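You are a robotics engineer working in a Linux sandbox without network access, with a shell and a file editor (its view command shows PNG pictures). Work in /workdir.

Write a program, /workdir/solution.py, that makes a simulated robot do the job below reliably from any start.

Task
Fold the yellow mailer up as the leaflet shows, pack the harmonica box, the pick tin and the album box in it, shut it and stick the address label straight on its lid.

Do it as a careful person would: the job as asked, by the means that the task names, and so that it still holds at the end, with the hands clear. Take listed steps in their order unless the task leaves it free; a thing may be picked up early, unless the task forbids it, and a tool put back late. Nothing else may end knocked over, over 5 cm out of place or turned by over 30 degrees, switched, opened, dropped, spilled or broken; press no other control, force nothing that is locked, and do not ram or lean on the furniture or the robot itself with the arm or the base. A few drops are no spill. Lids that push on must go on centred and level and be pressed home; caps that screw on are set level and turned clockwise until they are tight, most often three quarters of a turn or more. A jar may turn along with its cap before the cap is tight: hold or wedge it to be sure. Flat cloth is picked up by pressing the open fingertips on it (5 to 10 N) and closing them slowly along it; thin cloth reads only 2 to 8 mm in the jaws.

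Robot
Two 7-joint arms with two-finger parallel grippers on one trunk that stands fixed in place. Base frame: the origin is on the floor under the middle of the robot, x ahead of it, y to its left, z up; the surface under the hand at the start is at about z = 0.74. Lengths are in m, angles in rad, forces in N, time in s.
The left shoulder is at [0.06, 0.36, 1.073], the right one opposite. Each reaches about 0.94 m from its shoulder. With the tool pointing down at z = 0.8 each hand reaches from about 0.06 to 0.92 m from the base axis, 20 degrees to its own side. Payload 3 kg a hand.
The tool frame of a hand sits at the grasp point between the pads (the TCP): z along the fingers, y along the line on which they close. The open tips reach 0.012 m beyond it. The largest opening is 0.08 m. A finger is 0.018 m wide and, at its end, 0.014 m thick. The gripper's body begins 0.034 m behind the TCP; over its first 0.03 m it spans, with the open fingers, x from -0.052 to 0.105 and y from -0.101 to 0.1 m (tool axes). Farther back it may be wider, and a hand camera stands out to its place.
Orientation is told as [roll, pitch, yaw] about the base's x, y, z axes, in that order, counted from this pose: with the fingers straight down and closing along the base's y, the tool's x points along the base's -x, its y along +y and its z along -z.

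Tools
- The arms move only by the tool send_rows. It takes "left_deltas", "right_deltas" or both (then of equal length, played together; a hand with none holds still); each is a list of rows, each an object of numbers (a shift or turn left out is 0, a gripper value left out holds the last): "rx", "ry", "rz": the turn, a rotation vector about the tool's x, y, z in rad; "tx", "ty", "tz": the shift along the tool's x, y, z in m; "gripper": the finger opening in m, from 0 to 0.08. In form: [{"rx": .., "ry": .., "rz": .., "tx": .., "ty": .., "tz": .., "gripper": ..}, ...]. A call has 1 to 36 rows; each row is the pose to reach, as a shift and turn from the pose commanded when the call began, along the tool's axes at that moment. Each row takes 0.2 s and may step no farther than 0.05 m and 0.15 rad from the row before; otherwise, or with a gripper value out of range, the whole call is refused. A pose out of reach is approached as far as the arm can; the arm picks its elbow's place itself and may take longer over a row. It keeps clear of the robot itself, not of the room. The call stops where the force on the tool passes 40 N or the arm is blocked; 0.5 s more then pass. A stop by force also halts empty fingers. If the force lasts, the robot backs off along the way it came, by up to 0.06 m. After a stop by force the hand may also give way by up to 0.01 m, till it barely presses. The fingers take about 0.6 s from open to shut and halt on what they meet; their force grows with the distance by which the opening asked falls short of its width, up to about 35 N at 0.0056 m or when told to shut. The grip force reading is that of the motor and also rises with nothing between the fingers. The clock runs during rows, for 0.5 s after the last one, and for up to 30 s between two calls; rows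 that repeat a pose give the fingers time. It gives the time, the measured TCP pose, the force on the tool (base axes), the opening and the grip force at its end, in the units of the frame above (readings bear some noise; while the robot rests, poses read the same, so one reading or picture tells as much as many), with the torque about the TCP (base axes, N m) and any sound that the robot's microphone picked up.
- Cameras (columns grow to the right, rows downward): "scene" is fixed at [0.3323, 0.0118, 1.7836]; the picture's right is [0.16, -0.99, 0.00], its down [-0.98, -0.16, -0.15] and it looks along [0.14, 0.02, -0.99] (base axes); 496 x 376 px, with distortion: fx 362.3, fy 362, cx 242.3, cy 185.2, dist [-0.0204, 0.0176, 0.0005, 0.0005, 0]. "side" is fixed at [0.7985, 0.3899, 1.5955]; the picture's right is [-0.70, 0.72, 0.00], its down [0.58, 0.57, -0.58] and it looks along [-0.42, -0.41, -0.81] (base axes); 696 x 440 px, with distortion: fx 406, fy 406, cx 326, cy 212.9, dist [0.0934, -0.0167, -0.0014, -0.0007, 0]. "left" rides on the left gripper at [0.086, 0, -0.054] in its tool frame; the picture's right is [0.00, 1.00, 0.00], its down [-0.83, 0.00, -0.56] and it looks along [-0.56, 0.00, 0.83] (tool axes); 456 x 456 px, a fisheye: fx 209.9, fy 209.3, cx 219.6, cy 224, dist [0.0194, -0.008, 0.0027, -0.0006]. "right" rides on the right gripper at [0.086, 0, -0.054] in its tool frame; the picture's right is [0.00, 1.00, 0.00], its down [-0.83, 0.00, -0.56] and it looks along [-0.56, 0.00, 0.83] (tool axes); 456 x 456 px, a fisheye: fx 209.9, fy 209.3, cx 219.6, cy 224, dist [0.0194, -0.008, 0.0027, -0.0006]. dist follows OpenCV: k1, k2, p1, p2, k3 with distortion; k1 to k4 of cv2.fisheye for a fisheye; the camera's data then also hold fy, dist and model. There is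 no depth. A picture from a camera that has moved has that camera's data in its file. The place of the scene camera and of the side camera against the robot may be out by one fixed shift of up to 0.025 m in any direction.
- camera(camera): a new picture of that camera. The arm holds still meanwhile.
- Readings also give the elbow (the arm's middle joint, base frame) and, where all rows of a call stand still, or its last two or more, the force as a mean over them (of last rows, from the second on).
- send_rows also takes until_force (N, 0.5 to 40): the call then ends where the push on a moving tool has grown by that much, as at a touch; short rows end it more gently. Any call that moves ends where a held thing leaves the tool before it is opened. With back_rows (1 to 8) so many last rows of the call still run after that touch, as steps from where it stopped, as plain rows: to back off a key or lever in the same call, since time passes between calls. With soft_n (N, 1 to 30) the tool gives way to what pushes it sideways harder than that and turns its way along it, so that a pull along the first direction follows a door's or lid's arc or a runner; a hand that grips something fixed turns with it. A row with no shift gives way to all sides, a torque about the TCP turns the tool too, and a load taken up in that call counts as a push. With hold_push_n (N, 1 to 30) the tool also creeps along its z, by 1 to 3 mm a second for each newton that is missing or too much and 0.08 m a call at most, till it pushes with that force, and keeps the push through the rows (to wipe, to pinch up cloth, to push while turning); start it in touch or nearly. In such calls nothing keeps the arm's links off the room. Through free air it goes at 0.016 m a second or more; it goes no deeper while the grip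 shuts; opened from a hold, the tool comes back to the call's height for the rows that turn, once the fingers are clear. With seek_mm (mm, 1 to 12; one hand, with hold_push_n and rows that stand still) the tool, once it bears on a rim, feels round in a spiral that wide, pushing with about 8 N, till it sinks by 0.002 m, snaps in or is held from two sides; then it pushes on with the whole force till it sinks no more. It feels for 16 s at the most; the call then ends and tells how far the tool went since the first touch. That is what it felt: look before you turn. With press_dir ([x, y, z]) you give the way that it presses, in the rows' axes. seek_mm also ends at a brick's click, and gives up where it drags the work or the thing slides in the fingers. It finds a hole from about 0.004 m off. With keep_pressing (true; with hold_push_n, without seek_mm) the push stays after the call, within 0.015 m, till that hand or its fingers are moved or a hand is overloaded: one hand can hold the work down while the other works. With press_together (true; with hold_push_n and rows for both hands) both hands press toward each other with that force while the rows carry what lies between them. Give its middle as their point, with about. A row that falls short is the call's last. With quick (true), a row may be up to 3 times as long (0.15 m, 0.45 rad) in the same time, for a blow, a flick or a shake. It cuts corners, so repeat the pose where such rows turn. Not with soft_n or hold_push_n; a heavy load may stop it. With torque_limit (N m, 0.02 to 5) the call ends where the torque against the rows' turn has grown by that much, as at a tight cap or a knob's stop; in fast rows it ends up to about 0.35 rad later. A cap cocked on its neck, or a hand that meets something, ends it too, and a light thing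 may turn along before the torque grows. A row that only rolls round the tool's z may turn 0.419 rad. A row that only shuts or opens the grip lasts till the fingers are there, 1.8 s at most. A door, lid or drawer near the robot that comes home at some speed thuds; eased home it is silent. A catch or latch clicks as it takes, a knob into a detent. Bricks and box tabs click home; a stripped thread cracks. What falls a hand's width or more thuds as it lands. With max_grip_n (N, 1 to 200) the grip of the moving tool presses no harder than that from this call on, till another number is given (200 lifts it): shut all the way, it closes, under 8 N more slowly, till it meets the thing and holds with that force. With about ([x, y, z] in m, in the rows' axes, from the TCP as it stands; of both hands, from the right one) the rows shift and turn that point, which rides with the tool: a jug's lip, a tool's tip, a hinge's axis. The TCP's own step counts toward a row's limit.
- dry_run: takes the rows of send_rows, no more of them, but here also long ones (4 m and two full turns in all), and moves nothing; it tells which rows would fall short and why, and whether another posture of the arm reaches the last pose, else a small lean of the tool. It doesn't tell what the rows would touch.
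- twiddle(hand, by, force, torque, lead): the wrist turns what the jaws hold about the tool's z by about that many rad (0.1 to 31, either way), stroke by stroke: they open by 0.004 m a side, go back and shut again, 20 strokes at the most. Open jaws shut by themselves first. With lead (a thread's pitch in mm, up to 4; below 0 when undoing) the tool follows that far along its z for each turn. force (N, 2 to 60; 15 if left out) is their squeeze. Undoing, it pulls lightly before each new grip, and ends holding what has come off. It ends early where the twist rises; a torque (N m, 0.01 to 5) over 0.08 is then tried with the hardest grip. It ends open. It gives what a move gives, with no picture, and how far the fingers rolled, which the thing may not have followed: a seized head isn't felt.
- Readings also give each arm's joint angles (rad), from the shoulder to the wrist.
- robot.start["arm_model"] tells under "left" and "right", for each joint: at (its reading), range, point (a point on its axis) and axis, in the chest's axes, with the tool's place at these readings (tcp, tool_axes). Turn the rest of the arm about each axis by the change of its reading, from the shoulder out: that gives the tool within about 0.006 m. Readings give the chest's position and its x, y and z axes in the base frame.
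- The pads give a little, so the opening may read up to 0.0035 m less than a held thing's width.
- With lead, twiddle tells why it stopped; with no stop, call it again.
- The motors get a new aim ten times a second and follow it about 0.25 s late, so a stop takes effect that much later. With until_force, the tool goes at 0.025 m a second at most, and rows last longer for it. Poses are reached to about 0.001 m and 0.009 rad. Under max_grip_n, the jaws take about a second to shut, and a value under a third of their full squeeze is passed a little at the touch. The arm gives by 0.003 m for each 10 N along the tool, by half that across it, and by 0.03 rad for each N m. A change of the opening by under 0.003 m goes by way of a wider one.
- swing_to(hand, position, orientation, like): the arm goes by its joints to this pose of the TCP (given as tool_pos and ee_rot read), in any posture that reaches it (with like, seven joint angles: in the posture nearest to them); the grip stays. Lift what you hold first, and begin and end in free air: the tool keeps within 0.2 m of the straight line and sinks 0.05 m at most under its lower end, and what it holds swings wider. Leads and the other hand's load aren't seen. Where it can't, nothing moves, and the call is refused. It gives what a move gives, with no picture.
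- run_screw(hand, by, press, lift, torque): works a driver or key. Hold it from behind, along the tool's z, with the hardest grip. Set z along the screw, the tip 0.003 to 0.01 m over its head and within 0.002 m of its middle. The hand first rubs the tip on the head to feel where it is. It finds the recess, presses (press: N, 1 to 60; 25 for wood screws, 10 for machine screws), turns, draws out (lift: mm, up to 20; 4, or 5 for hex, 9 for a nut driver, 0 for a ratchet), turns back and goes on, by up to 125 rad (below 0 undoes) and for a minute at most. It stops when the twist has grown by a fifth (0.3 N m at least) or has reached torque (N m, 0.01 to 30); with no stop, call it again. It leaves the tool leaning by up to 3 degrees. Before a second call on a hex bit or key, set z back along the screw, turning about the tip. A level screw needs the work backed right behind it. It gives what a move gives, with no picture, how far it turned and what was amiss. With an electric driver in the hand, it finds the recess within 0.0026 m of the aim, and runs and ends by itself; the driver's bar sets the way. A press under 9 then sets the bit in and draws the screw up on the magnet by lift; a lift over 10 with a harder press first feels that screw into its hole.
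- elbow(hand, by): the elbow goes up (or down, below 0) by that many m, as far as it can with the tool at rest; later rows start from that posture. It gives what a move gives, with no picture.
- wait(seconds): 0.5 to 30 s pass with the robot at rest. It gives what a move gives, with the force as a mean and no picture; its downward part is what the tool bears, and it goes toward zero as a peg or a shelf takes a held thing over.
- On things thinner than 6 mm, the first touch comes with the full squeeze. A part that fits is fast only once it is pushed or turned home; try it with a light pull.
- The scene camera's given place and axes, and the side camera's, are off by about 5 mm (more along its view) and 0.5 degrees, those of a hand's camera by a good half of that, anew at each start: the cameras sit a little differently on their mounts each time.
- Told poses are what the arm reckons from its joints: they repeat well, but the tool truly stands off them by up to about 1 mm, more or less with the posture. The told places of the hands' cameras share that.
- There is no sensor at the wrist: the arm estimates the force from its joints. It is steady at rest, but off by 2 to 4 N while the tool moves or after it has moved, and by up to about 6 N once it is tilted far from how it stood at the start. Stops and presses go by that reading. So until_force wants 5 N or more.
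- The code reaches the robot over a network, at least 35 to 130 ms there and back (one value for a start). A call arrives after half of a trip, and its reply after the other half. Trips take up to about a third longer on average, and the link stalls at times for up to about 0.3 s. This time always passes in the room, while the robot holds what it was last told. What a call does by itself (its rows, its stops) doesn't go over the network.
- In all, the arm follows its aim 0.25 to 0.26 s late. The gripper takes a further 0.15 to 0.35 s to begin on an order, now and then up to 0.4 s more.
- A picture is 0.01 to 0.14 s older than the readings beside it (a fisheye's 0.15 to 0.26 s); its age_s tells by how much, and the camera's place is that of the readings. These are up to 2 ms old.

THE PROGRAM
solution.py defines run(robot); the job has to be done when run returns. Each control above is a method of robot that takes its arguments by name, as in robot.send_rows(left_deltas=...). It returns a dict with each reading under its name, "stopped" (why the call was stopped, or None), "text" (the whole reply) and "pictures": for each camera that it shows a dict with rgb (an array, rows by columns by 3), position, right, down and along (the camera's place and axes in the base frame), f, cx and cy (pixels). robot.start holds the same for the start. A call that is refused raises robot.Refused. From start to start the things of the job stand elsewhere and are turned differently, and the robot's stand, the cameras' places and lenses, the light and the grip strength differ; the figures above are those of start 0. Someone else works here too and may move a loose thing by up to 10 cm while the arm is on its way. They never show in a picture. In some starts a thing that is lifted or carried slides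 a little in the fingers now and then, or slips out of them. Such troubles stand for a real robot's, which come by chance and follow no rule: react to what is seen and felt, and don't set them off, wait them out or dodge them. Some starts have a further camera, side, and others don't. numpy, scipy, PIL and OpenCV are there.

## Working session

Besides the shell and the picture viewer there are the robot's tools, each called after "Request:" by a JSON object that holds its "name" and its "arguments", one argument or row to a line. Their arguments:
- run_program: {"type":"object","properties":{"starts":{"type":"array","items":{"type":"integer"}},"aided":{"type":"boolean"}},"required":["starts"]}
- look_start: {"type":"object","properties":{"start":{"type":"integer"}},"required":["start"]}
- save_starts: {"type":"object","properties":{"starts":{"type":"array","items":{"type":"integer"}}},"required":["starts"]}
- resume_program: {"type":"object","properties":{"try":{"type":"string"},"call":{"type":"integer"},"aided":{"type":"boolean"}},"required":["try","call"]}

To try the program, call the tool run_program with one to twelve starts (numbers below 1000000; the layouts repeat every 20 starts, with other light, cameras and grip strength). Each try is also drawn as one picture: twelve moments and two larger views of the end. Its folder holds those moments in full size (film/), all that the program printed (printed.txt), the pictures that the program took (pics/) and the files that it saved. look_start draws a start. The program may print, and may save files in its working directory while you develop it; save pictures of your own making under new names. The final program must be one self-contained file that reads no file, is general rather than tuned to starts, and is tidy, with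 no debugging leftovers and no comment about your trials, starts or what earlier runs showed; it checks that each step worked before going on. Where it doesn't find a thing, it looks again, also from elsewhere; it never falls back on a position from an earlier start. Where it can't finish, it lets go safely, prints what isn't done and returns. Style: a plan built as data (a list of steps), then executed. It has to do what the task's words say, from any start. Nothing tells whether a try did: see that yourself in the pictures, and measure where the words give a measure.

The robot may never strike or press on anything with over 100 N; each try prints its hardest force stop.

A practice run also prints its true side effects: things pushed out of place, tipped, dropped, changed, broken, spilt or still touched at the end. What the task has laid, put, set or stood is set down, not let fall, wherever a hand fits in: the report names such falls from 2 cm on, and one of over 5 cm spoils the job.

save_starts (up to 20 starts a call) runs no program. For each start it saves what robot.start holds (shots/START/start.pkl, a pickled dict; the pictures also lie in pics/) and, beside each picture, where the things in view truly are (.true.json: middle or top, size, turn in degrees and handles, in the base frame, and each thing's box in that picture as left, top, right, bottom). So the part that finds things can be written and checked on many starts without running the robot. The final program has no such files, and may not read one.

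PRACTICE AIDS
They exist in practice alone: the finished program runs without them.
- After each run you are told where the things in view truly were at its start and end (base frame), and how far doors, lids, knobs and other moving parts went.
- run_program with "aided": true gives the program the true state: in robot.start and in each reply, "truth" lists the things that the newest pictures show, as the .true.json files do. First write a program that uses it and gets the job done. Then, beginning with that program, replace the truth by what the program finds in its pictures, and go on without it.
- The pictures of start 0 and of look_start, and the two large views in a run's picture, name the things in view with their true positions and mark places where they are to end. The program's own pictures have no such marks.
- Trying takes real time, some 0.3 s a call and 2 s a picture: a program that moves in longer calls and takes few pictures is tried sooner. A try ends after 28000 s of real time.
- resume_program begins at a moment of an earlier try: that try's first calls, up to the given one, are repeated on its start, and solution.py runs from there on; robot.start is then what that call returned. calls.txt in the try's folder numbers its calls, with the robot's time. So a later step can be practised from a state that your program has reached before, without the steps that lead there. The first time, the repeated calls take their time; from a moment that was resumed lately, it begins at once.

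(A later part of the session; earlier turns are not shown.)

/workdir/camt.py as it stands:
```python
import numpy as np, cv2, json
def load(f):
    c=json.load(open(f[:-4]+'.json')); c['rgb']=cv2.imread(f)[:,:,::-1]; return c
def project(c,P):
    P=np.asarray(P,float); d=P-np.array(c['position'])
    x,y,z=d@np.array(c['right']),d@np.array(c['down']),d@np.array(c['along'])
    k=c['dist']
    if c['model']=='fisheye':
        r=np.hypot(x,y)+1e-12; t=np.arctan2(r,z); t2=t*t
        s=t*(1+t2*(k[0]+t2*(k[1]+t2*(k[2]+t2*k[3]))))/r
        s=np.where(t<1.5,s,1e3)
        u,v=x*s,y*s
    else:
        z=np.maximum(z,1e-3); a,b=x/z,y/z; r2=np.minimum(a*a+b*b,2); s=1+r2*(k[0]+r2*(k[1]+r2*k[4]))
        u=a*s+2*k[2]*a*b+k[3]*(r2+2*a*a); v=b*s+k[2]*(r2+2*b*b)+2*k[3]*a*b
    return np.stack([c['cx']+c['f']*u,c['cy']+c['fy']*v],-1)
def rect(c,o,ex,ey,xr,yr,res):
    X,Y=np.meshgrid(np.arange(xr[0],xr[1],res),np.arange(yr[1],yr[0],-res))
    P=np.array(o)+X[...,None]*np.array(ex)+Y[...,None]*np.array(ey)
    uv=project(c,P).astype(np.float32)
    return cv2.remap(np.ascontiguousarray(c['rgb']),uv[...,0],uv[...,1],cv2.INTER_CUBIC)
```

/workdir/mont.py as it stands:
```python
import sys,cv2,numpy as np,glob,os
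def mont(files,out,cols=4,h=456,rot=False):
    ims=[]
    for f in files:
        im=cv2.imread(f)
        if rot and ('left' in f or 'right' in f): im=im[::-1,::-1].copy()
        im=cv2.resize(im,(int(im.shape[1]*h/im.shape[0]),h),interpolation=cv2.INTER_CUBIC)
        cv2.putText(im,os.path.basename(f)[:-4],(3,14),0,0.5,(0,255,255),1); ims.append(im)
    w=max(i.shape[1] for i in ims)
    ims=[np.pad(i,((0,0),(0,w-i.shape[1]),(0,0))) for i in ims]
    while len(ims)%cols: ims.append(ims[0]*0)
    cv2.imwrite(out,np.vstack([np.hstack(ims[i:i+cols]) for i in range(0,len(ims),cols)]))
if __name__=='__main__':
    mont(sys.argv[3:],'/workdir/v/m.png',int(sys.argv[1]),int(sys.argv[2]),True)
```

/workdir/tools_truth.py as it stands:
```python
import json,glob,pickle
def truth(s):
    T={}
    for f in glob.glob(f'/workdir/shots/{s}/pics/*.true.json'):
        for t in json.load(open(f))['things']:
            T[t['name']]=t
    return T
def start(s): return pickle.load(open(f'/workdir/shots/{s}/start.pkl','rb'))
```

View /workdir/v/m.png

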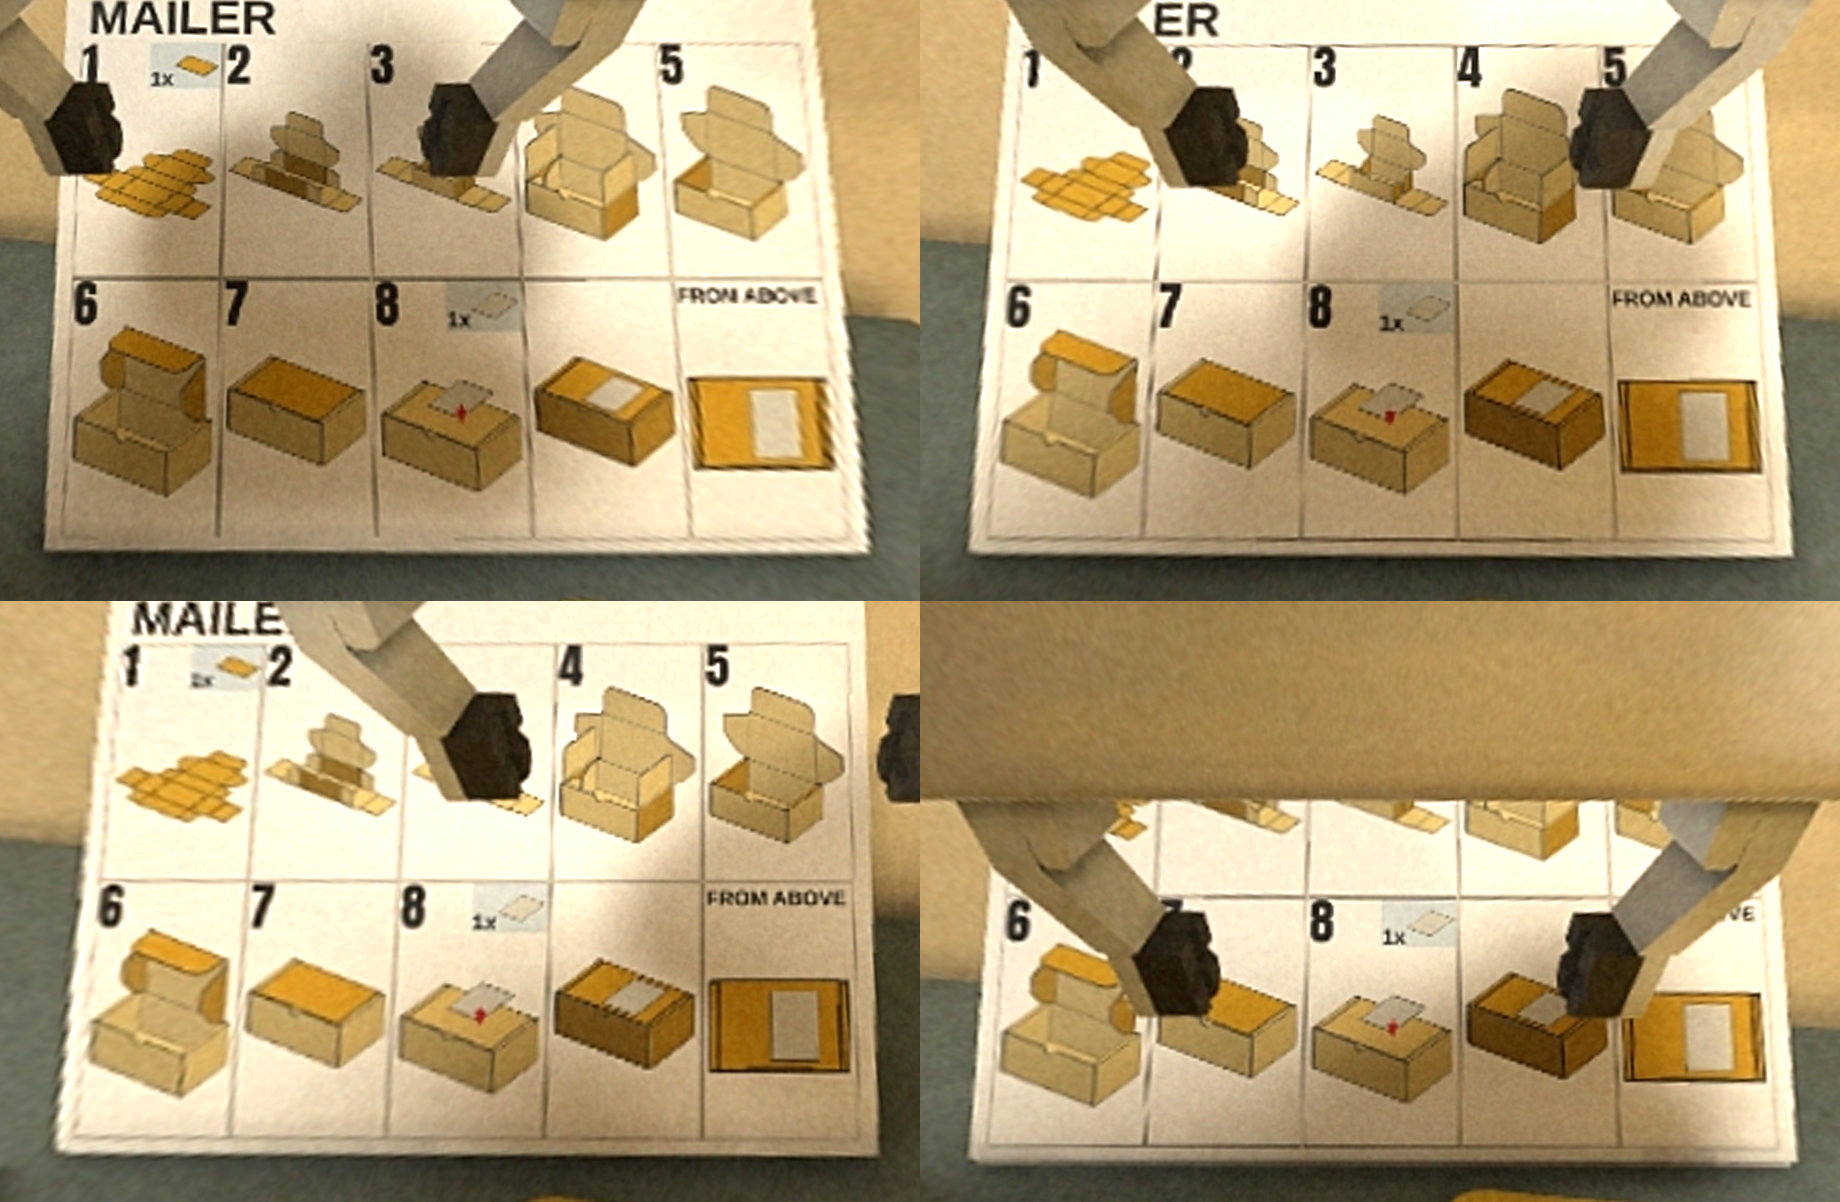

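```bash
cd /workdir; python3 -c "
from camt import *
a=np.radians(-89.3); ex=np.array([np.cos(a),np.sin(a),0]); ey=np.array([-np.sin(a),np.cos(a),0])
o=np.array([0.4898,-0.028,0.743])
def grid(im,xr,yr,res):
    im=np.clip(im*1.4,0,255).astype(np.uint8)
    for x in np.arange(-0.3,0.35,0.02):
        u=int(round((x-xr[0])/res))
        for y in np.arange(-0.3,0.35,0.02):
            v=int(round((yr[1]-y)/res)); cv2.drawMarker(im,(u,v),(255,0,255),0,4)
        cv2.putText(im,'%d'%round(x*1000),(u-12,12),0,0.35,(255,255,255))
    for y in np.arange(-0.3,0.35,0.02):
        v=int(round((yr[1]-y)/res)); cv2.putText(im,'%d'%round(y*1000),(2,v+4),0,0.35,(255,255,255))
    return im
xr=(-.26,.26);yr=(-.15,.33);res=0.0004
im=grid(rect(load('runs/002_start7/pics/026_left.png'),o,ex,ey,xr,yr,res),xr,yr,res)
cv2.imwrite('v/m.png',im[:,:,::-1])
xr=(-.02,.26);yr=(-.15,.1);res=0.00025
im=grid(rect(load('runs/002_start7/pics/023_left.png'),o,ex,ey,xr,yr,res),xr,yr,res)
xr=(-.02,.18);yr=(.08,.33);res=0.00025
im2=grid(rect(load('runs/002_start7/pics/016_left.png'),o,ex,ey,xr,yr,res),xr,yr,res)
cv2.imwrite('v/m2.png',np.hstack([im[:1000],im2[:1000]])[:,:,::-1])
"
python3 -c "
from tools_truth import *
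import numpy as np, collections
D=collections.defaultdict(list)
for s in range(20):
    T=truth(s); m=T['yellow mailer']; a=np.radians(m['yaw']); R=np.array([[np.cos(a),np.sin(a),0],[-np.sin(a),np.cos(a),0],[0,0,1]]); c=np.array(m['centre']); c[2]=0.74
    for n,t in T.items():
        if 'moves' in t: D[n].append(np.r_[R@(t['centre']-c),R@(t['pivot']-c),R@t['axis']/1000,R@(t['handles'][0]-c) if 'handles' in t else [0,0,0]])
for n in sorted(D): print(n,len(D[n]),np.round(np.mean(D[n],0)*1000,1))
"
```

```text
yellow mailer back wall 12 [ 0.2 92.2  1.9  0.1 56.4  1.9  1.   0.   0.   0.   0.   0. ]
yellow mailer front wall 4 [ -0.4 -91.8   1.8  -0.1 -56.8   1.8  -1.   -0.    0.    0.    0.    0. ]
yellow mailer left back ear 14 [-110.    90.7    1.5  -84.9   92.7    1.5   -0.     1.     0.  -129.3
   86.8    1.5]
yellow mailer left front ear 5 [-110.   -90.3    1.8  -85.   -92.5    1.8   -0.     1.     0.  -129.4
  -86.5    1.8]
yellow mailer left inner wall 6 [-201.    -0.     1.5 -166.3    0.3    1.5    0.     1.     0.  -228.2
    0.3    1.5]
yellow mailer left lid wing 14 [-103.3  182.2    1.5  -77.   180.8    1.5    0.     1.     0.  -130.9
  192.7    1.5]
yellow mailer left outer wall 9 [-1.239e+02 -3.000e-01  1.900e+00 -8.790e+01 -1.000e-01  1.900e+00
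 -0.000e+00  1.000e+00  0.000e+00  0.000e+00  0.000e+00  0.000e+00]
yellow mailer left wall top 8 [-1.627e+02  1.000e-01  1.600e+00 -1.592e+02 -1.000e-01  1.600e+00
  0.000e+00  1.000e+00  0.000e+00  0.000e+00  0.000e+00  0.000e+00]
yellow mailer lid 14 [ 1.000e-01  1.823e+02  1.700e+00  0.000e+00  1.275e+02  1.700e+00
  1.000e+00 -0.000e+00  0.000e+00  0.000e+00  0.000e+00  0.000e+00]
yellow mailer right back ear 16 [110.2  90.4   1.6  84.9  92.7   1.6  -0.   -1.    0.  129.5  86.5   1.6]
yellow mailer right front ear 7 [110.1 -90.8   1.6  85.  -92.9   1.6   0.   -1.    0.  129.4 -87.    1.6]
yellow mailer right inner wall 18 [ 2.011e+02 -2.000e-01  1.500e+00  1.661e+02 -1.000e-01  1.700e+00
  0.000e+00 -1.000e+00  0.000e+00  2.284e+02 -1.000e-01  1.500e+00]
yellow mailer right lid wing 12 [103.8 181.9   1.7  77.2 180.6   1.7  -0.   -1.    0.  131.  192.5   1.7]
yellow mailer right outer wall 15 [ 1.24e+02 -1.00e-01  1.60e+00  8.83e+01 -4.00e-01  1.60e+00 -0.00e+00
 -1.00e+00  0.00e+00  0.00e+00  0.00e+00  0.00e+00]
yellow mailer right wall top 17 [ 1.628e+02 -1.000e-01  1.600e+00  1.593e+02 -1.000e-01  1.600e+00
 -0.000e+00 -1.000e+00  0.000e+00  0.000e+00  0.000e+00  0.000e+00]
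yellow mailer tuck flap 12 [3.000e-01 2.690e+02 1.000e+00 1.000e-01 2.371e+02 1.000e+00 1.000e+00
 0.000e+00 0.000e+00 2.000e-01 2.932e+02 1.000e+00]
```

View /workdir/v/m.png

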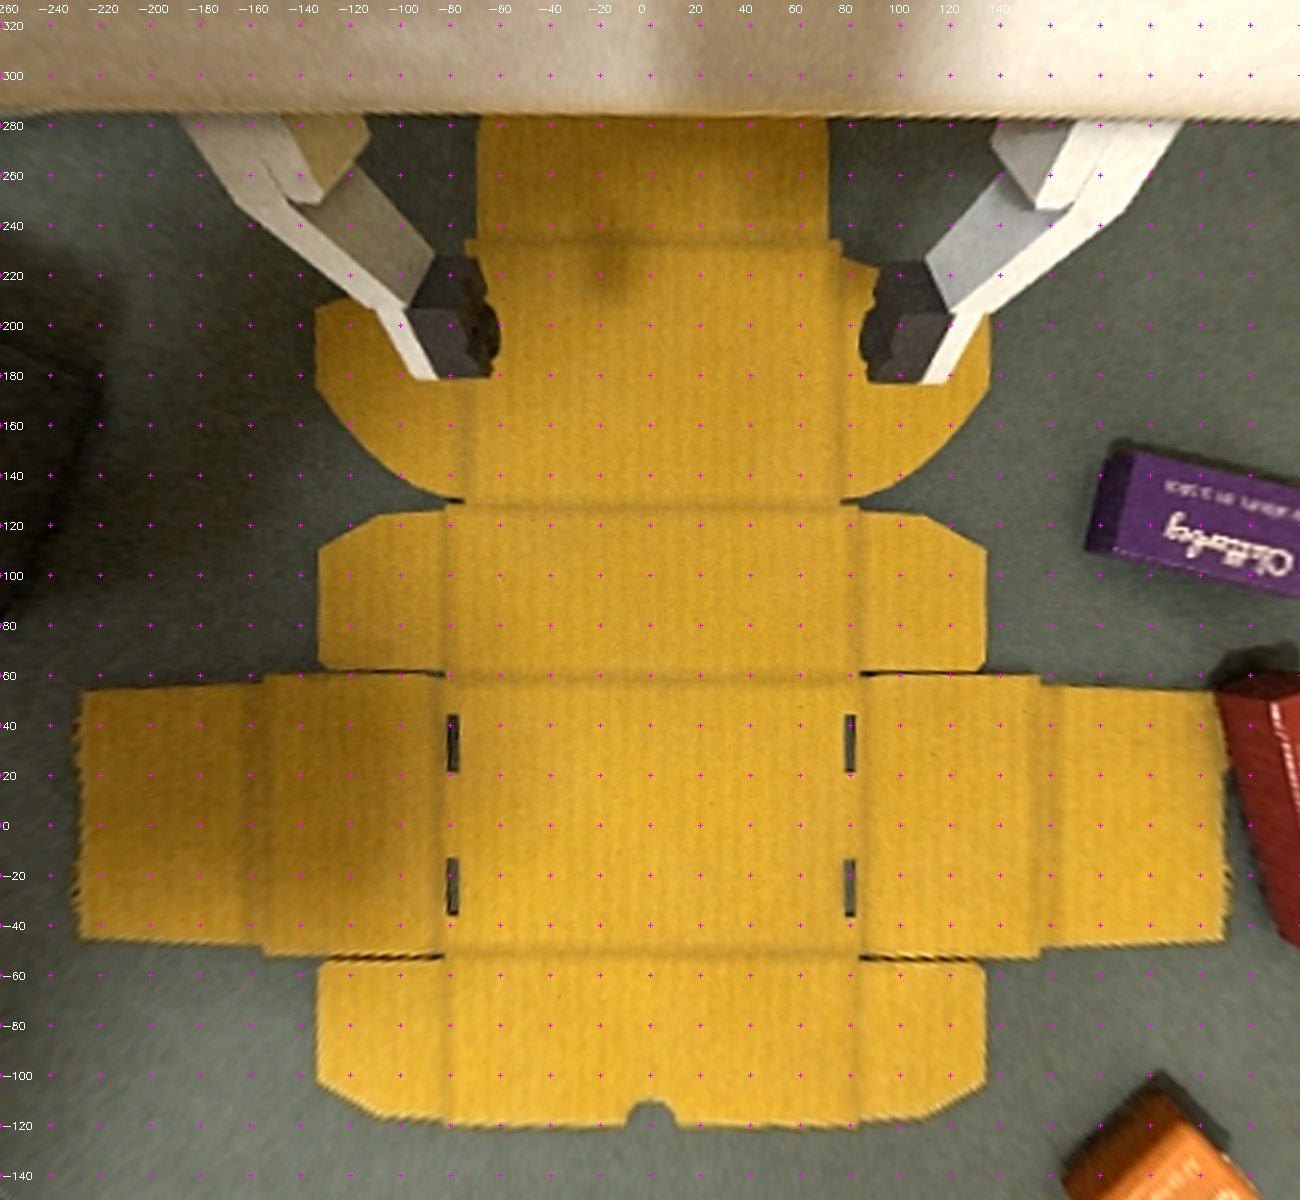

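View /workdir/v/m2.png

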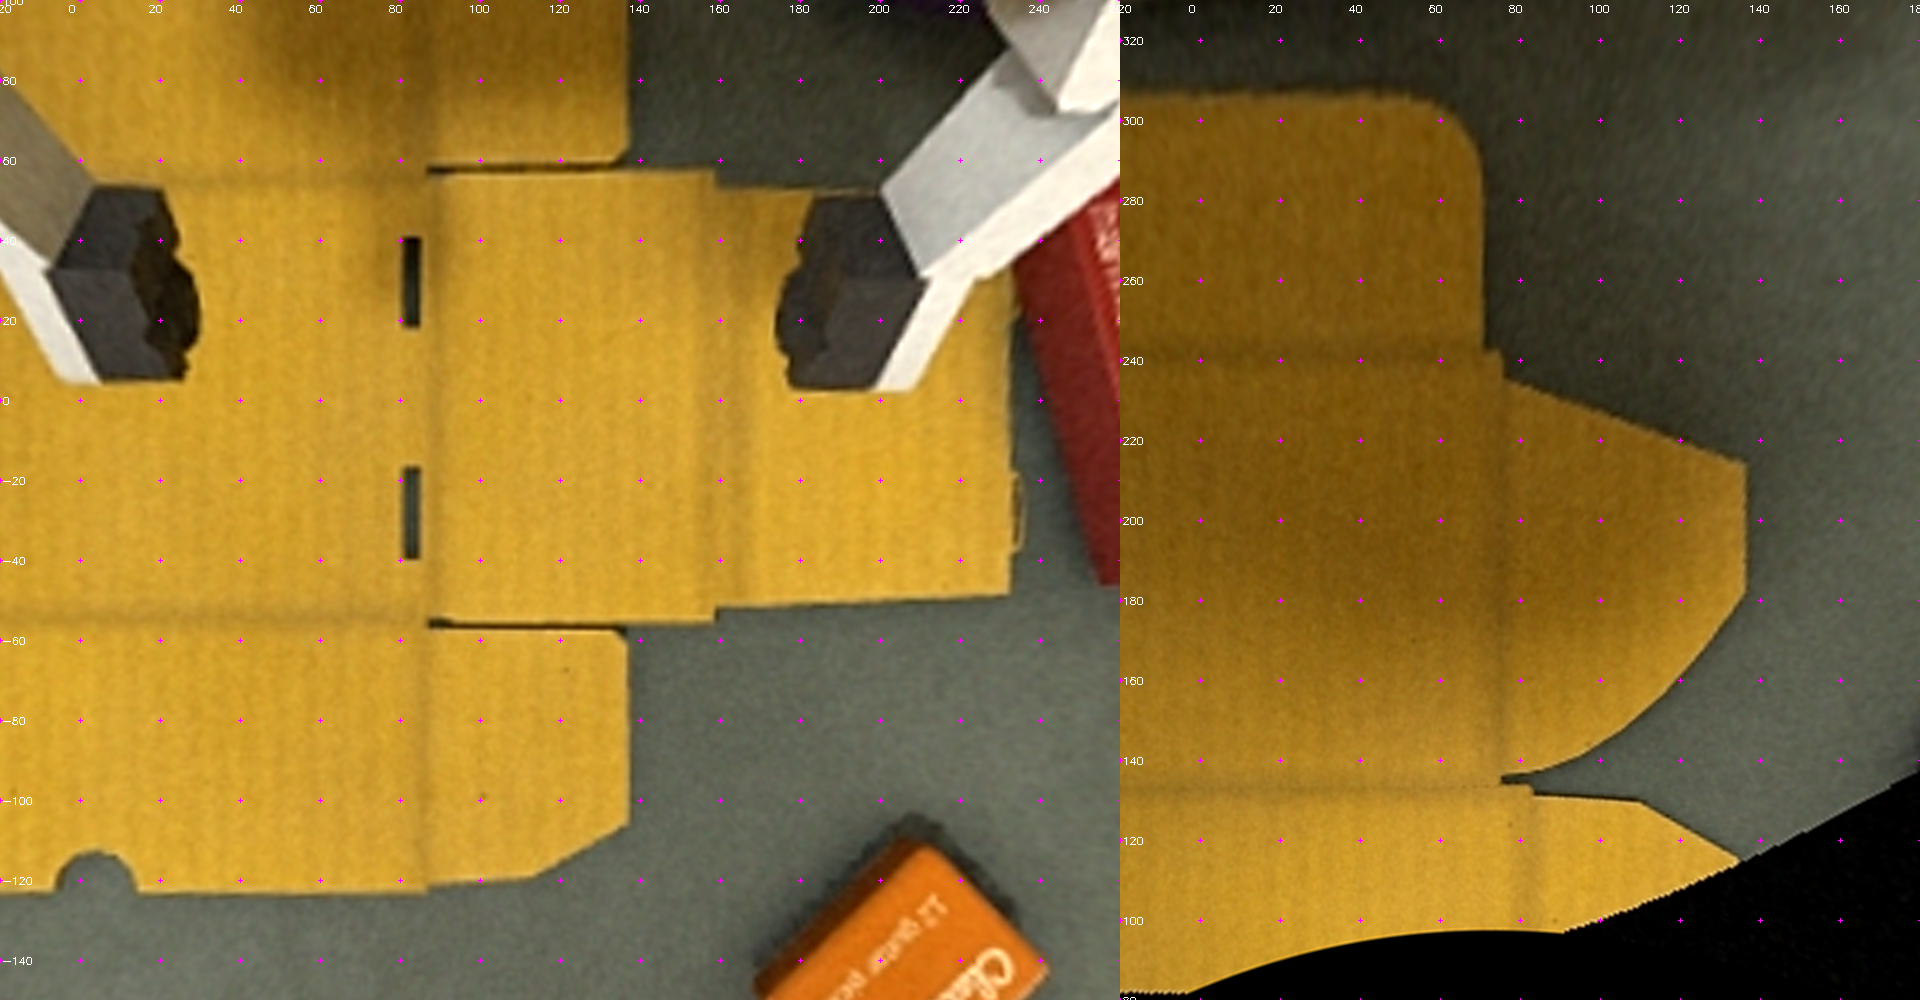

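```bash
cd /workdir
cat > src/x0.py <<'E'
import numpy as np, cv2, pickle, json, time
from scipy.spatial.transform import Rotation as Rot
np.set_printoptions(precision=1,suppress=True,linewidth=200)
R0=np.diag([-1.,1,-1]); HANDS=('left','right')
def rot_of(rpy): return Rot.from_euler('xyz',rpy).as_matrix()@R0
def Rz(a): return Rot.from_euler('z',a,degrees=True).as_matrix()
def Rx(a): return Rot.from_euler('x',a,degrees=True).as_matrix()
def Ry(a): return Rot.from_euler('y',a,degrees=True).as_matrix()
def down(cam):
    "fingers down, camera towards azimuth cam (deg)"
    return Rz(cam+180)@R0
class Frame:
    def __init__(s,x,y,yaw,z=740.): s.o=np.array([x,y,z],float); s.R=Rz(yaw); s.yaw=yaw
    def __call__(s,p,R,at=(0,0,12)):
        "world pose (mm) with tool point `at` placed at p"
        R=s.R@R; return s.o+s.R@np.array(p,float)-R@np.array(at,float),R
    def inv(s,pose,at=(0,0,12)): return s.R.T@(pose[0]+pose[1]@np.array(at,float)-s.o)
W=Frame(0,0,0)
class Bot:
    def __init__(s,robot):
        s.r=robot; s.last=robot.start; s.T={}; s.log=[]; s.n=0; s.F=W
        s.note(robot.start)
        if 'left_tool_pos' not in s.last: s.last=robot.wait(seconds=0.5)
        s.cmd={h:s.pose(h) for h in HANDS}
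    def note(s,r):
        s.fresh=[t['name'] for t in r.get('truth',[])]
        for t in r.get('truth',[]): s.T[t['name']]=t
    def pose(s,h): return np.array(s.last[h+'_tool_pos'])*1000,rot_of(s.last[h+'_ee_rot'])
    def force(s,h): return np.array(s.last[h+'_ft_force'])
    def box(s):
        m=s.T['yellow mailer']; return Frame(m['centre'][0]*1000,m['centre'][1]*1000,m['yaw'])
    def snap(s,*cams):
        for c in cams:
            r=s.r.camera(camera=c); s.n+=1; s.note(r); s.angles(c)
        return r['pictures'][c]
    def angles(s,tag=''):
        m=s.T['yellow mailer']
        print('  #',s.n,tag,m['centre'],m['yaw'],m['tilt'],{''.join(w[0] for w in n.split()[2:]):s.T[n]['now'] for n in sorted(s.fresh) if 'now' in s.T[n]})
    def move(s,grip={},v=45,w=0.14,hold=0,say=None,left=None,right=None,**opts):
        T={h:(t if isinstance(t,list) else [t]) for h,t in (('left',left),('right',right)) if t is not None}
        for h in grip: T.setdefault(h,[s.cmd[h]])
        K=max(map(len,T.values())); path={h:[] for h in T}; cur={h:s.cmd[h] for h in T}
        for k in range(K):
            nxt={h:T[h][min(k,len(T[h])-1)] for h in T}
            rv={h:Rot.from_matrix(cur[h][1].T@nxt[h][1]).as_rotvec() for h in T}
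            n=max(1,*[int(np.ceil(max(np.linalg.norm(nxt[h][0]-cur[h][0])/v,np.linalg.norm(rv[h])/w))) for h in T])
            for h in T:
                for i in range(1,n+1): path[h].append((cur[h][0]+(nxt[h][0]-cur[h][0])*i/n,cur[h][1]@Rot.from_rotvec(rv[h]*i/n).as_matrix()))
            cur=nxt
        for h in T: path[h]+=[path[h][-1]]*hold
        N=len(path[h])
        for i in range(0,N,36):
            a={}
            for h in T:
                p0,Q=s.cmd[h]; rows=[]
                for p,R in path[h][i:i+36]:
                    row=dict(zip(('tx','ty','tz','rx','ry','rz'),map(float,np.r_[Q.T@(p-p0)/1000,Rot.from_matrix(Q.T@R).as_rotvec()])))
                    if h in grip: row['gripper']=grip[h]/1000
                    rows.append(row)
                a[h+'_deltas']=rows
            s.last=s.r.send_rows(**a,**opts); s.n+=1; s.note(s.last)
            for h in T: s.cmd[h]=path[h][i:i+36][-1]
            extra=[l for l in s.last['text'].split('\n') if not l.startswith(('left_','right_','time_s','chest','left joints','right joints'))]
            if say or extra:
                for h in T:
                    p,R=s.pose(h)
                    print(s.n,say,h[0],'t=%.1f'%s.last['time_s'],'tip',s.F.inv((p,R)),'err',s.F.R.T@(p-s.cmd[h][0]),np.degrees(Rot.from_matrix(R@s.cmd[h][1].T).magnitude()).round(1),'F',s.F.R.T@s.force(h),'g',s.last[h+'_gripper_width'])
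                if extra: print('   >>',extra)
            if s.last['stopped'] or 'hold_push_n' in opts:
                for h in T: s.cmd[h]=s.pose(h)
            if s.last['stopped']: break
        return s.last
E
cat src/x0.py > solution.py; cat >> solution.py <<'E'
def run(robot):
    b=Bot(robot); B=b.F=b.box(); b.angles()
    H=Ry(-20)@down(180); L=down(90)
    b.move(left=B((-60,30,150),H),right=B((200,-145,200),down(0)),grip={'left':0,'right':0},say='go')
    b.move(left=B((-60,30,12),H),right=B((30,-150,100),L),say='go')
    b.move(left=B((-60,30,12),H),right=B((30,-150,10),L),say='go',hold=1)
    b.move(right=B((30,-150,10),L),say='still',hold=2)
    b.move(right=B((30,-150,-8),L),say='touch',v=2,until_force=5)
    b.move(right=b.cmd['right'],say='still',hold=2)
    for k in range(4):
        p,R=b.cmd['right']; b.move(right=(p+[0,0,0.7],R),say='up',hold=1)
    b.move(left=B((-60,30,-8),H),say='touch',v=2,until_force=5)
    b.move(left=b.cmd['left'],say='press',hold=6,hold_push_n=12,keep_pressing=True)
    b.snap('side','right')
    z=B.inv(b.cmd['right'])[2]-1
    for y in range(-141,-132):
        b.move(right=B((30,y,z),L),say='in',v=3,hold=1)
    b.angles()
    for a in range(5,61,5):
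        t=np.radians(a); r=68-a*0.04
        b.move(right=B((30,-56.5-r*np.cos(t),z+r*np.sin(t)),Rx(min(a,30))@L,at=(9,0,12)),say='arc%d'%a,v=3); b.angles()
        if a in (20,60): b.snap('side','right')
E
```

```text
(no output)
```

Request:
{"name": "run_program", "arguments": {
  "starts": [9],
  "aided": true
}}

```text
start 9: the program ran to its end; ended at 41 s after 39 calls; force stops 0; side effects: order box is still touched; picture: runs/003_start9/film.png
truly, at the start (base frame, m): yellow mailer middle [0.471, 0.091, 0.742], turned -97.0 degrees; harmonica box middle [0.318, -0.183, 0.75], turned 88.0 degrees; yellow mailer inside top [0.475, 0.09, 0.743], turned -97.0 degrees; pick tin middle [0.459, -0.188, 0.748], turned -125.0 degrees; album box middle [0.38, -0.203, 0.748], turned -91.0 degrees; address label middle [0.638, 0.314, 0.815], turned -70.0 degrees; yellow mailer left wall top middle [0.492, 0.252, 0.742], turned to -0.0 degrees (shut 90.0, open 0.0); yellow mailer left inner wall middle [0.496, 0.29, 0.742], turned to -0.0 degrees (shut 90.0, open 0.0); yellow mailer left outer wall middle [0.487, 0.214, 0.742], turned to 0.0 degrees (shut 90.0, open 0.0); yellow mailer right inner wall middle [0.446, -0.109, 0.742], turned to -0.0 degrees (shut 90.0, open 0.0); yellow mailer left back ear middle [0.575, 0.189, 0.742], turned to -0.0 degrees (shut 90.0, open 0.0); yellow mailer right back ear middle [0.548, -0.03, 0.742], turned to -0.0 degrees (shut 90.0, open 0.0); label feeder middle [0.674, 0.327, 0.777], turned -70.0 degrees; yellow mailer right lid wing middle [0.639, -0.035, 0.742], turned to -0.0 degrees (shut 90.0, open 0.0); yellow mailer right wall top middle [0.451, -0.071, 0.742], turned to -0.0 degrees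 (shut 90.0, open 0.0); yellow mailer left front ear middle [0.395, 0.211, 0.742], turned to -0.0 degrees (shut 90.0, open 0.0)
truly, at the end (base frame, m): yellow mailer middle [0.474, 0.089, 0.741], turned -97.0 degrees; harmonica box middle [0.318, -0.183, 0.75], turned 88.0 degrees; yellow mailer inside top [0.478, 0.089, 0.743], turned -97.0 degrees; pick tin middle [0.459, -0.188, 0.748], turned -125.0 degrees; album box middle [0.38, -0.203, 0.748], turned -91.0 degrees; address label middle [0.638, 0.314, 0.815], turned -70.0 degrees; yellow mailer left outer wall middle [0.488, 0.213, 0.742], turned to 0.0 degrees (shut 90.0, open 0.0); yellow mailer front wall middle [0.382, 0.1, 0.742], turned to 0.9 degrees (shut 90.0, open 0.0); yellow mailer left back ear middle [0.576, 0.189, 0.742], turned to 0.0 degrees (shut 90.0, open 0.0); yellow mailer back wall middle [0.565, 0.079, 0.741], turned to 0.0 degrees (shut 90.0, open 0.0); yellow mailer left wall top middle [0.492, 0.251, 0.742], turned to -0.0 degrees (shut 90.0, open 0.0); yellow mailer right front ear middle [0.371, -0.01, 0.742], turned to 0.0 degrees (shut 90.0, open 0.0); yellow mailer left front ear middle [0.396, 0.209, 0.742], turned to 0.0 degrees (shut 90.0, open 0.0); yellow mailer left inner wall middle [0.496, 0.289, 0.742], turned to -0.0 degrees (shut 90.0, open 0.0); yellow mailer right outer wall middle [0.459, -0.034, 0.742], turned to 0.0 degrees (shut 90.0, open 0.0); yellow mailer left lid wing middle [0.666, 0.171, 0.741], turned to 0.0 degrees (shut 90.0, open 0.0)
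truly, parts that move: yellow mailer left wall top turns from 90 (shut) to 0 (open) degrees: -0 at the start, -0 to -0 on the way, -0 at the end; yellow mailer left inner wall turns from 90 (shut) to 0 (open) degrees: -0 at the start, -0 to -0 on the way, -0 at the end; yellow mailer left outer wall turns from 90 (shut) to 0 (open) degrees: 0 at the start, 0 to 0 on the way, 0 at the end; yellow mailer right inner wall turns from 90 (shut) to 0 (open) degrees: -0 at the start, -0 to -0 on the way, -0 at the end; yellow mailer left back ear turns from 90 (shut) to 0 (open) degrees: -0 at the start, -0 to -0 on the way, 0 at the end; yellow mailer right back ear turns from 90 (shut) to 0 (open) degrees: -0 at the start, -0 to -0 on the way, -0 at the end; yellow mailer right lid wing turns from 90 (shut) to 0 (open) degrees: -0 at the start, -0 to -0 on the way, -0 at the end; yellow mailer right wall top turns from 90 (shut) to 0 (open) degrees: -0 at the start, -0 to -0 on the way, -0 at the end
74, 0.089, 0.741] -97.0 0 {'bw': 0.0, 'fw': 0.9, 'lbe': 0.0, 'lfe': 0.0, 'liw': -0.0, 'llw': 0.0, 'low': 0.0, 'lwt': -0.0, 'l': -0.0, 'rfe': 0.0}
30 arc25 r t=33.7 tip [  30.1 -126.1   26.5] err [ 0.1 -0.7  0.1] 0.2 F [-0.  -0.5 -1.9] g 0.0
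  # 30  [0.474, 0.089, 0.741] -97.0 0 {'bw': 0.0, 'fw': 0.9, 'lbe': 0.0, 'lfe': 0.0, 'liw': -0.0, 'llw': 0.0, 'low': 0.0, 'lwt': -0.0, 'l': -0.0, 'rfe': 0.0}
31 arc30 r t=34.7 tip [  29.7 -122.2   31.1] err [-0.3  0.   0.3] 0.3 F [ 0.3 -1.  -2.2] g 0.0
  # 31  [0.474, 0.089, 0.741] -97.0 0 {'bw': 0.0, 'fw': 0.9, 'lbe': 0.0, 'lfe': 0.0, 'liw': -0.0, 'llw': 0.0, 'low': 0.0, 'lwt': -0.0, 'l': -0.0, 'rfe': 0.0}
32 arc35 r t=35.6 tip [  30.1 -119.3   36. ] err [ 0.1 -0.4  0.4] 0.3 F [ 0.9 -0.5 -1.9] g 0.0
  # 32  [0.474, 0.089, 0.741] -97.0 0 {'bw': 0.0, 'fw': 0.9, 'lbe': 0.0, 'lfe': 0.0, 'liw': -0.0, 'llw': 0.0, 'low': 0.0, 'lwt': -0.0, 'rfe': 0.0, 'row': 0.0}
33 arc40 r t=36.6 tip [  30.  -115.5   40.4] err [ 0.  -0.3  0.3] 0.3 F [-0.1 -1.4 -2.6] g 0.0
  # 33  [0.474, 0.089, 0.741] -97.0 0 {'bw': 0.0, 'fw': 0.9, 'lbe': 0.0, 'lfe': 0.0, 'liw': -0.0, 'llw': 0.0, 'low': 0.0, 'lwt': -0.0, 'rfe': 0.0, 'row': 0.0}
34 arc45 r t=37.6 tip [  30.  -111.6   44.3] err [-0.1 -0.4  0.1] 0.3 F [-0.6 -0.7 -2.6] g 0.0
  # 34  [0.474, 0.089, 0.741] -97.0 0 {'bw': 0.0, 'fw': 0.9, 'lbe': 0.0, 'lfe': 0.0, 'liw': -0.0, 'llw': 0.0, 'low': 0.0, 'lwt': -0.0, 'rfe': 0.0, 'row': 0.0}
35 arc50 r t=38.5 tip [  29.6 -107.5   48.3] err [-0.5 -0.7  0.3] 0.3 F [-0.2 -1.  -2.6] g 0.0
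  # 35  [0.474, 0.089, 0.741] -97.0 0 {'bw': 0.0, 'fw': 0.9, 'lbe': 0.0, 'lfe': 0.0, 'liw': -0.0, 'llw': 0.0, 'low': 0.0, 'lwt': -0.0, 'rfe': 0.0, 'row': 0.0}
36 arc55 r t=39.5 tip [  30.3 -102.5   51.3] err [ 0.3 -0.4  0. ] 0.3 F [ 0.1 -1.2 -1.8] g 0.0
  # 36  [0.474, 0.089, 0.741] -97.0 0 {'bw': 0.0, 'fw': 0.9, 'lbe': 0.0, 'lfe': 0.0, 'liw': -0.0, 'llw': 0.0, 'low': 0.0, 'lwt': -0.0, 'rfe': 0.0, 'row': 0.0}
37 arc60 r t=40.5 tip [ 30.2 -97.8  54.3] err [ 0.2 -0.7  0.1] 0.3 F [-0.4 -2.  -2.3] g 0.0
  # 37  [0.474, 0.089, 0.741] -97.0 0 {'bw': 0.0, 'fw': 0.9, 'lbe': 0.0, 'lfe': 0.0, 'liw': -0.0, 'llw': 0.0, 'low': 0.0, 'lwt': -0.0, 'rfe': 0.0, 'row': 0.0}
  # 38 side [0.474, 0.089, 0.741] -97.0 0 {'bw': 0.0, 'fw': 0.9, 'lbe': 0.0, 'lfe': 0.0, 'liw': -0.0, 'llw': 0.0, 'low': 0.0, 'lwt': -0.0, 'rfe': 0.0, 'row': 0.0}
  # 39 right [0.474, 0.089, 0.741] -97.0 0 {'bw': 0.0, 'fw': 0.9, 'lbe': 0.0, 'lfe': 0.0, 'liw': -0.0, 'llw': 0.0, 'low': 0.0, 'lwt': -0.0, 'rfe': 0.0, 'row': 0.0}
```

```bash
cd /workdir; head -48 runs/003_start9/printed.txt | sed -e "s/'[a-z]*': -\?0.0,\? \?//g" | cut -c1-260;  python3 mont.py 3 456 $(ls runs/003_start9/pics/*.png | tail -6)
```

```text
  # 0  [0.471, 0.091, 0.742] -97.0 0 {}
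1 go l t=3.2 tip [-59.4  30.2 150.2] err [0.6 0.2 0.2] 0.3 F [-0.6 -0.8 -0.1] g 0.0
1 go r t=3.2 tip [ 200.9 -144.9  200.1] err [1.  0.1 0.1] 0.2 F [-0.2  1.5 -1.3] g 0.0
2 go l t=6.2 tip [-59.4  29.9  12.5] err [ 0.6 -0.1  0.5] 0.2 F [ 0.5  1.1 -0.2] g 0.0
2 go r t=6.2 tip [  30.4 -149.8  100.3] err [0.4 0.2 0.3] 0.2 F [-0.3 -0.4 -0.7] g 0.0
3 go l t=7.3 tip [-59.7  29.8  12.4] err [ 0.3 -0.2  0.4] 0.1 F [ 0.   0.  -0.5] g 0.0
3 go r t=7.3 tip [  30.1 -149.5    9.8] err [ 0.1  0.6 -0.2] 0.2 F [-0.1 -0.  -1.3] g 0.0
4 still r t=8.5 tip [  30.1 -149.4    9.8] err [ 0.1  0.6 -0.2] 0.2 F [ 0.  -0.3 -1.2] g 0.0
5 touch r t=10.6 tip [  29.5 -149.1    0.1] err [-0.5  0.9  8.1] 0.2 F [ 0.   0.8 -0.6] g 0.0
   >> ["stopped in row 8 (right hand): the force on the tool changed by as much as was asked; the commanded pose now lies on the row's line, as far along as the tool got"]
6 still r t=11.8 tip [  29.5 -149.2    0.1] err [ 0.  -0.1  0. ] 0.0 F [ 0.   0.6 -1.1] g 0.0
7 up r t=12.8 tip [  29.4 -149.4    1.2] err [-0.1 -0.3  0.4] 0.0 F [-0.2  0.3 -2. ] g 0.0
8 up r t=13.7 tip [  29.4 -149.4    1.2] err [-0.1 -0.3 -0.3] 0.0 F [-0.1  0.4 -2. ] g 0.0
9 up r t=14.7 tip [  29.4 -149.4    2.1] err [-0.1 -0.2 -0.1] 0.1 F [-0.   0.1 -2.1] g 0.0
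10 up r t=15.7 tip [  29.5 -149.5    3.1] err [ 0.  -0.4  0.2] 0.1 F [ 0.   0.5 -1.8] g 0.0
11 touch l t=17.3 tip [-59.7  29.7   6.1] err [ 0.3 -0.3 14.1] 0.2 F [ 0.3 -2.1  0.1] g 0.0
   >> ["stopped in row 6 (left hand): the force on the tool changed by as much as was asked; the commanded pose now lies on the row's line, as far along as the tool got"]
12 press l t=19.3 tip [-59.2  30.4   6. ] err [ 0.5  0.7 -0.1] 0.3 F [-2.5 -4.8 12.2] g 0.0
  # 13 side [0.472, 0.09, 0.741] -97.0 0 {}
  # 14 right [0.472, 0.09, 0.741] -97.0 0 {}
15 in r t=20.8 tip [  30.1 -141.3    2.3] err [ 0.1 -0.3  0.4] 0.2 F [-2.  -0.2 -0.7] g 0.0
16 in r t=21.7 tip [  29.6 -140.8    2.2] err [-0.4 -0.8  0.3] 0.2 F [-1.8 -0.5 -1.1] g 0.0
17 in r t=22.7 tip [  29.7 -139.7    2.4] err [-0.3 -0.7  0.5] 0.2 F [-1.9 -1.1 -1.6] g 0.0
18 in r t=23.7 tip [  29.9 -138.4    2.4] err [-0.1 -0.4  0.5] 0.2 F [-2.1 -0.9 -1.4] g 0.0
19 in r t=24.6 tip [  30.1 -137.     2.5] err [ 0.1 -0.1  0.6] 0.2 F [-1.6 -0.6 -1.3] g 0.0
20 in r t=25.6 tip [  30.1 -137.     2.5] err [ 0.1 -1.1  0.6] 0.2 F [-1.7 -0.5 -1.6] g 0.0
21 in r t=26.6 tip [  30.3 -135.7    2.5] err [ 0.4 -0.7  0.6] 0.2 F [-1.9 -1.4 -1.5] g 0.0
22 in r t=27.5 tip [  30.4 -134.6    2.2] err [ 0.4 -0.6  0.3] 0.2 F [-1.7 -3.7 -1.2] g 0.0
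23 in r t=28.5 tip [  30.4 -133.9    2.2] err [ 0.4 -0.9  0.3] 0.2 F [-0.7 -4.  -1. ] g 0.0
  # 23  [0.473, 0.09, 0.741] -97.0 0 {}
24 arc5 r t=29.5 tip [  29.7 -133.1    6.9] err [-0.3 -0.  -0.1] 0.2 F [-0.7  0.1 -2.1] g 0.0
  # 24  [0.474, 0.09, 0.741] -97.0 0 {'fw': 0.9, }
25 arc10 r t=30.4 tip [  30.2 -132.3   12.6] err [ 0.2 -0.3  0.5] 0.3 F [-0.9 -1.  -2.5] g 0.0
  # 25  [0.474, 0.089, 0.741] -97.0 0 {'fw': 0.9, }
26 arc15 r t=31.6 tip [  29.8 -130.4   17.3] err [-0.2 -0.2  0.3] 0.3 F [-0.6 -0.3 -0.7] g 0.0
  # 26  [0.474, 0.089, 0.741] -97.0 0 {'fw': 0.9, }
27 arc20 r t=32.6 tip [  30.1 -128.9   22.6] err [ 0.1 -0.8  0.8] 0.3 F [-0.   0.2 -1.3] g 0.0
  # 27  [0.474, 0.089, 0.741] -97.0 0 {'fw': 0.9, }
  # 28 side [0.474, 0.089, 0.741] -97.0 0 {'fw': 0.9, }
  # 29 right [0.474, 0.089, 0.741] -97.0 0 {'fw': 0.9, }
30 arc25 r t=33.7 tip [  30.1 -126.1   26.5] err [ 0.1 -0.7  0.1] 0.2 F [-0.  -0.5 -1.9] g 0.0
  # 30  [0.474, 0.089, 0.741] -97.0 0 {'fw': 0.9, }
31 arc30 r t=34.7 tip [  29.7 -122.2   31.1] err [-0.3  0.   0.3] 0.3 F [ 0.3 -1.  -2.2] g 0.0
  # 31  [0.474, 0.089, 0.741] -97.0 0 {'fw': 0.9, }
32 arc35 r t=35.6 tip [  30.1 -119.3   36. ] err [ 0.1 -0.4  0.4] 0.3 F [ 0.9 -0.5 -1.9] g 0.0
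  # 32  [0.474, 0.089, 0.741] -97.0 0 {'fw': 0.9, }
33 arc40 r t=36.6 tip [  30.  -115.5   40.4] err [ 0.  -0.3  0.3] 0.3 F [-0.1 -1.4 -2.6] g 0.0
  # 33  [0.474, 0.089, 0.741] -97.0 0 {'fw': 0.9, }
```

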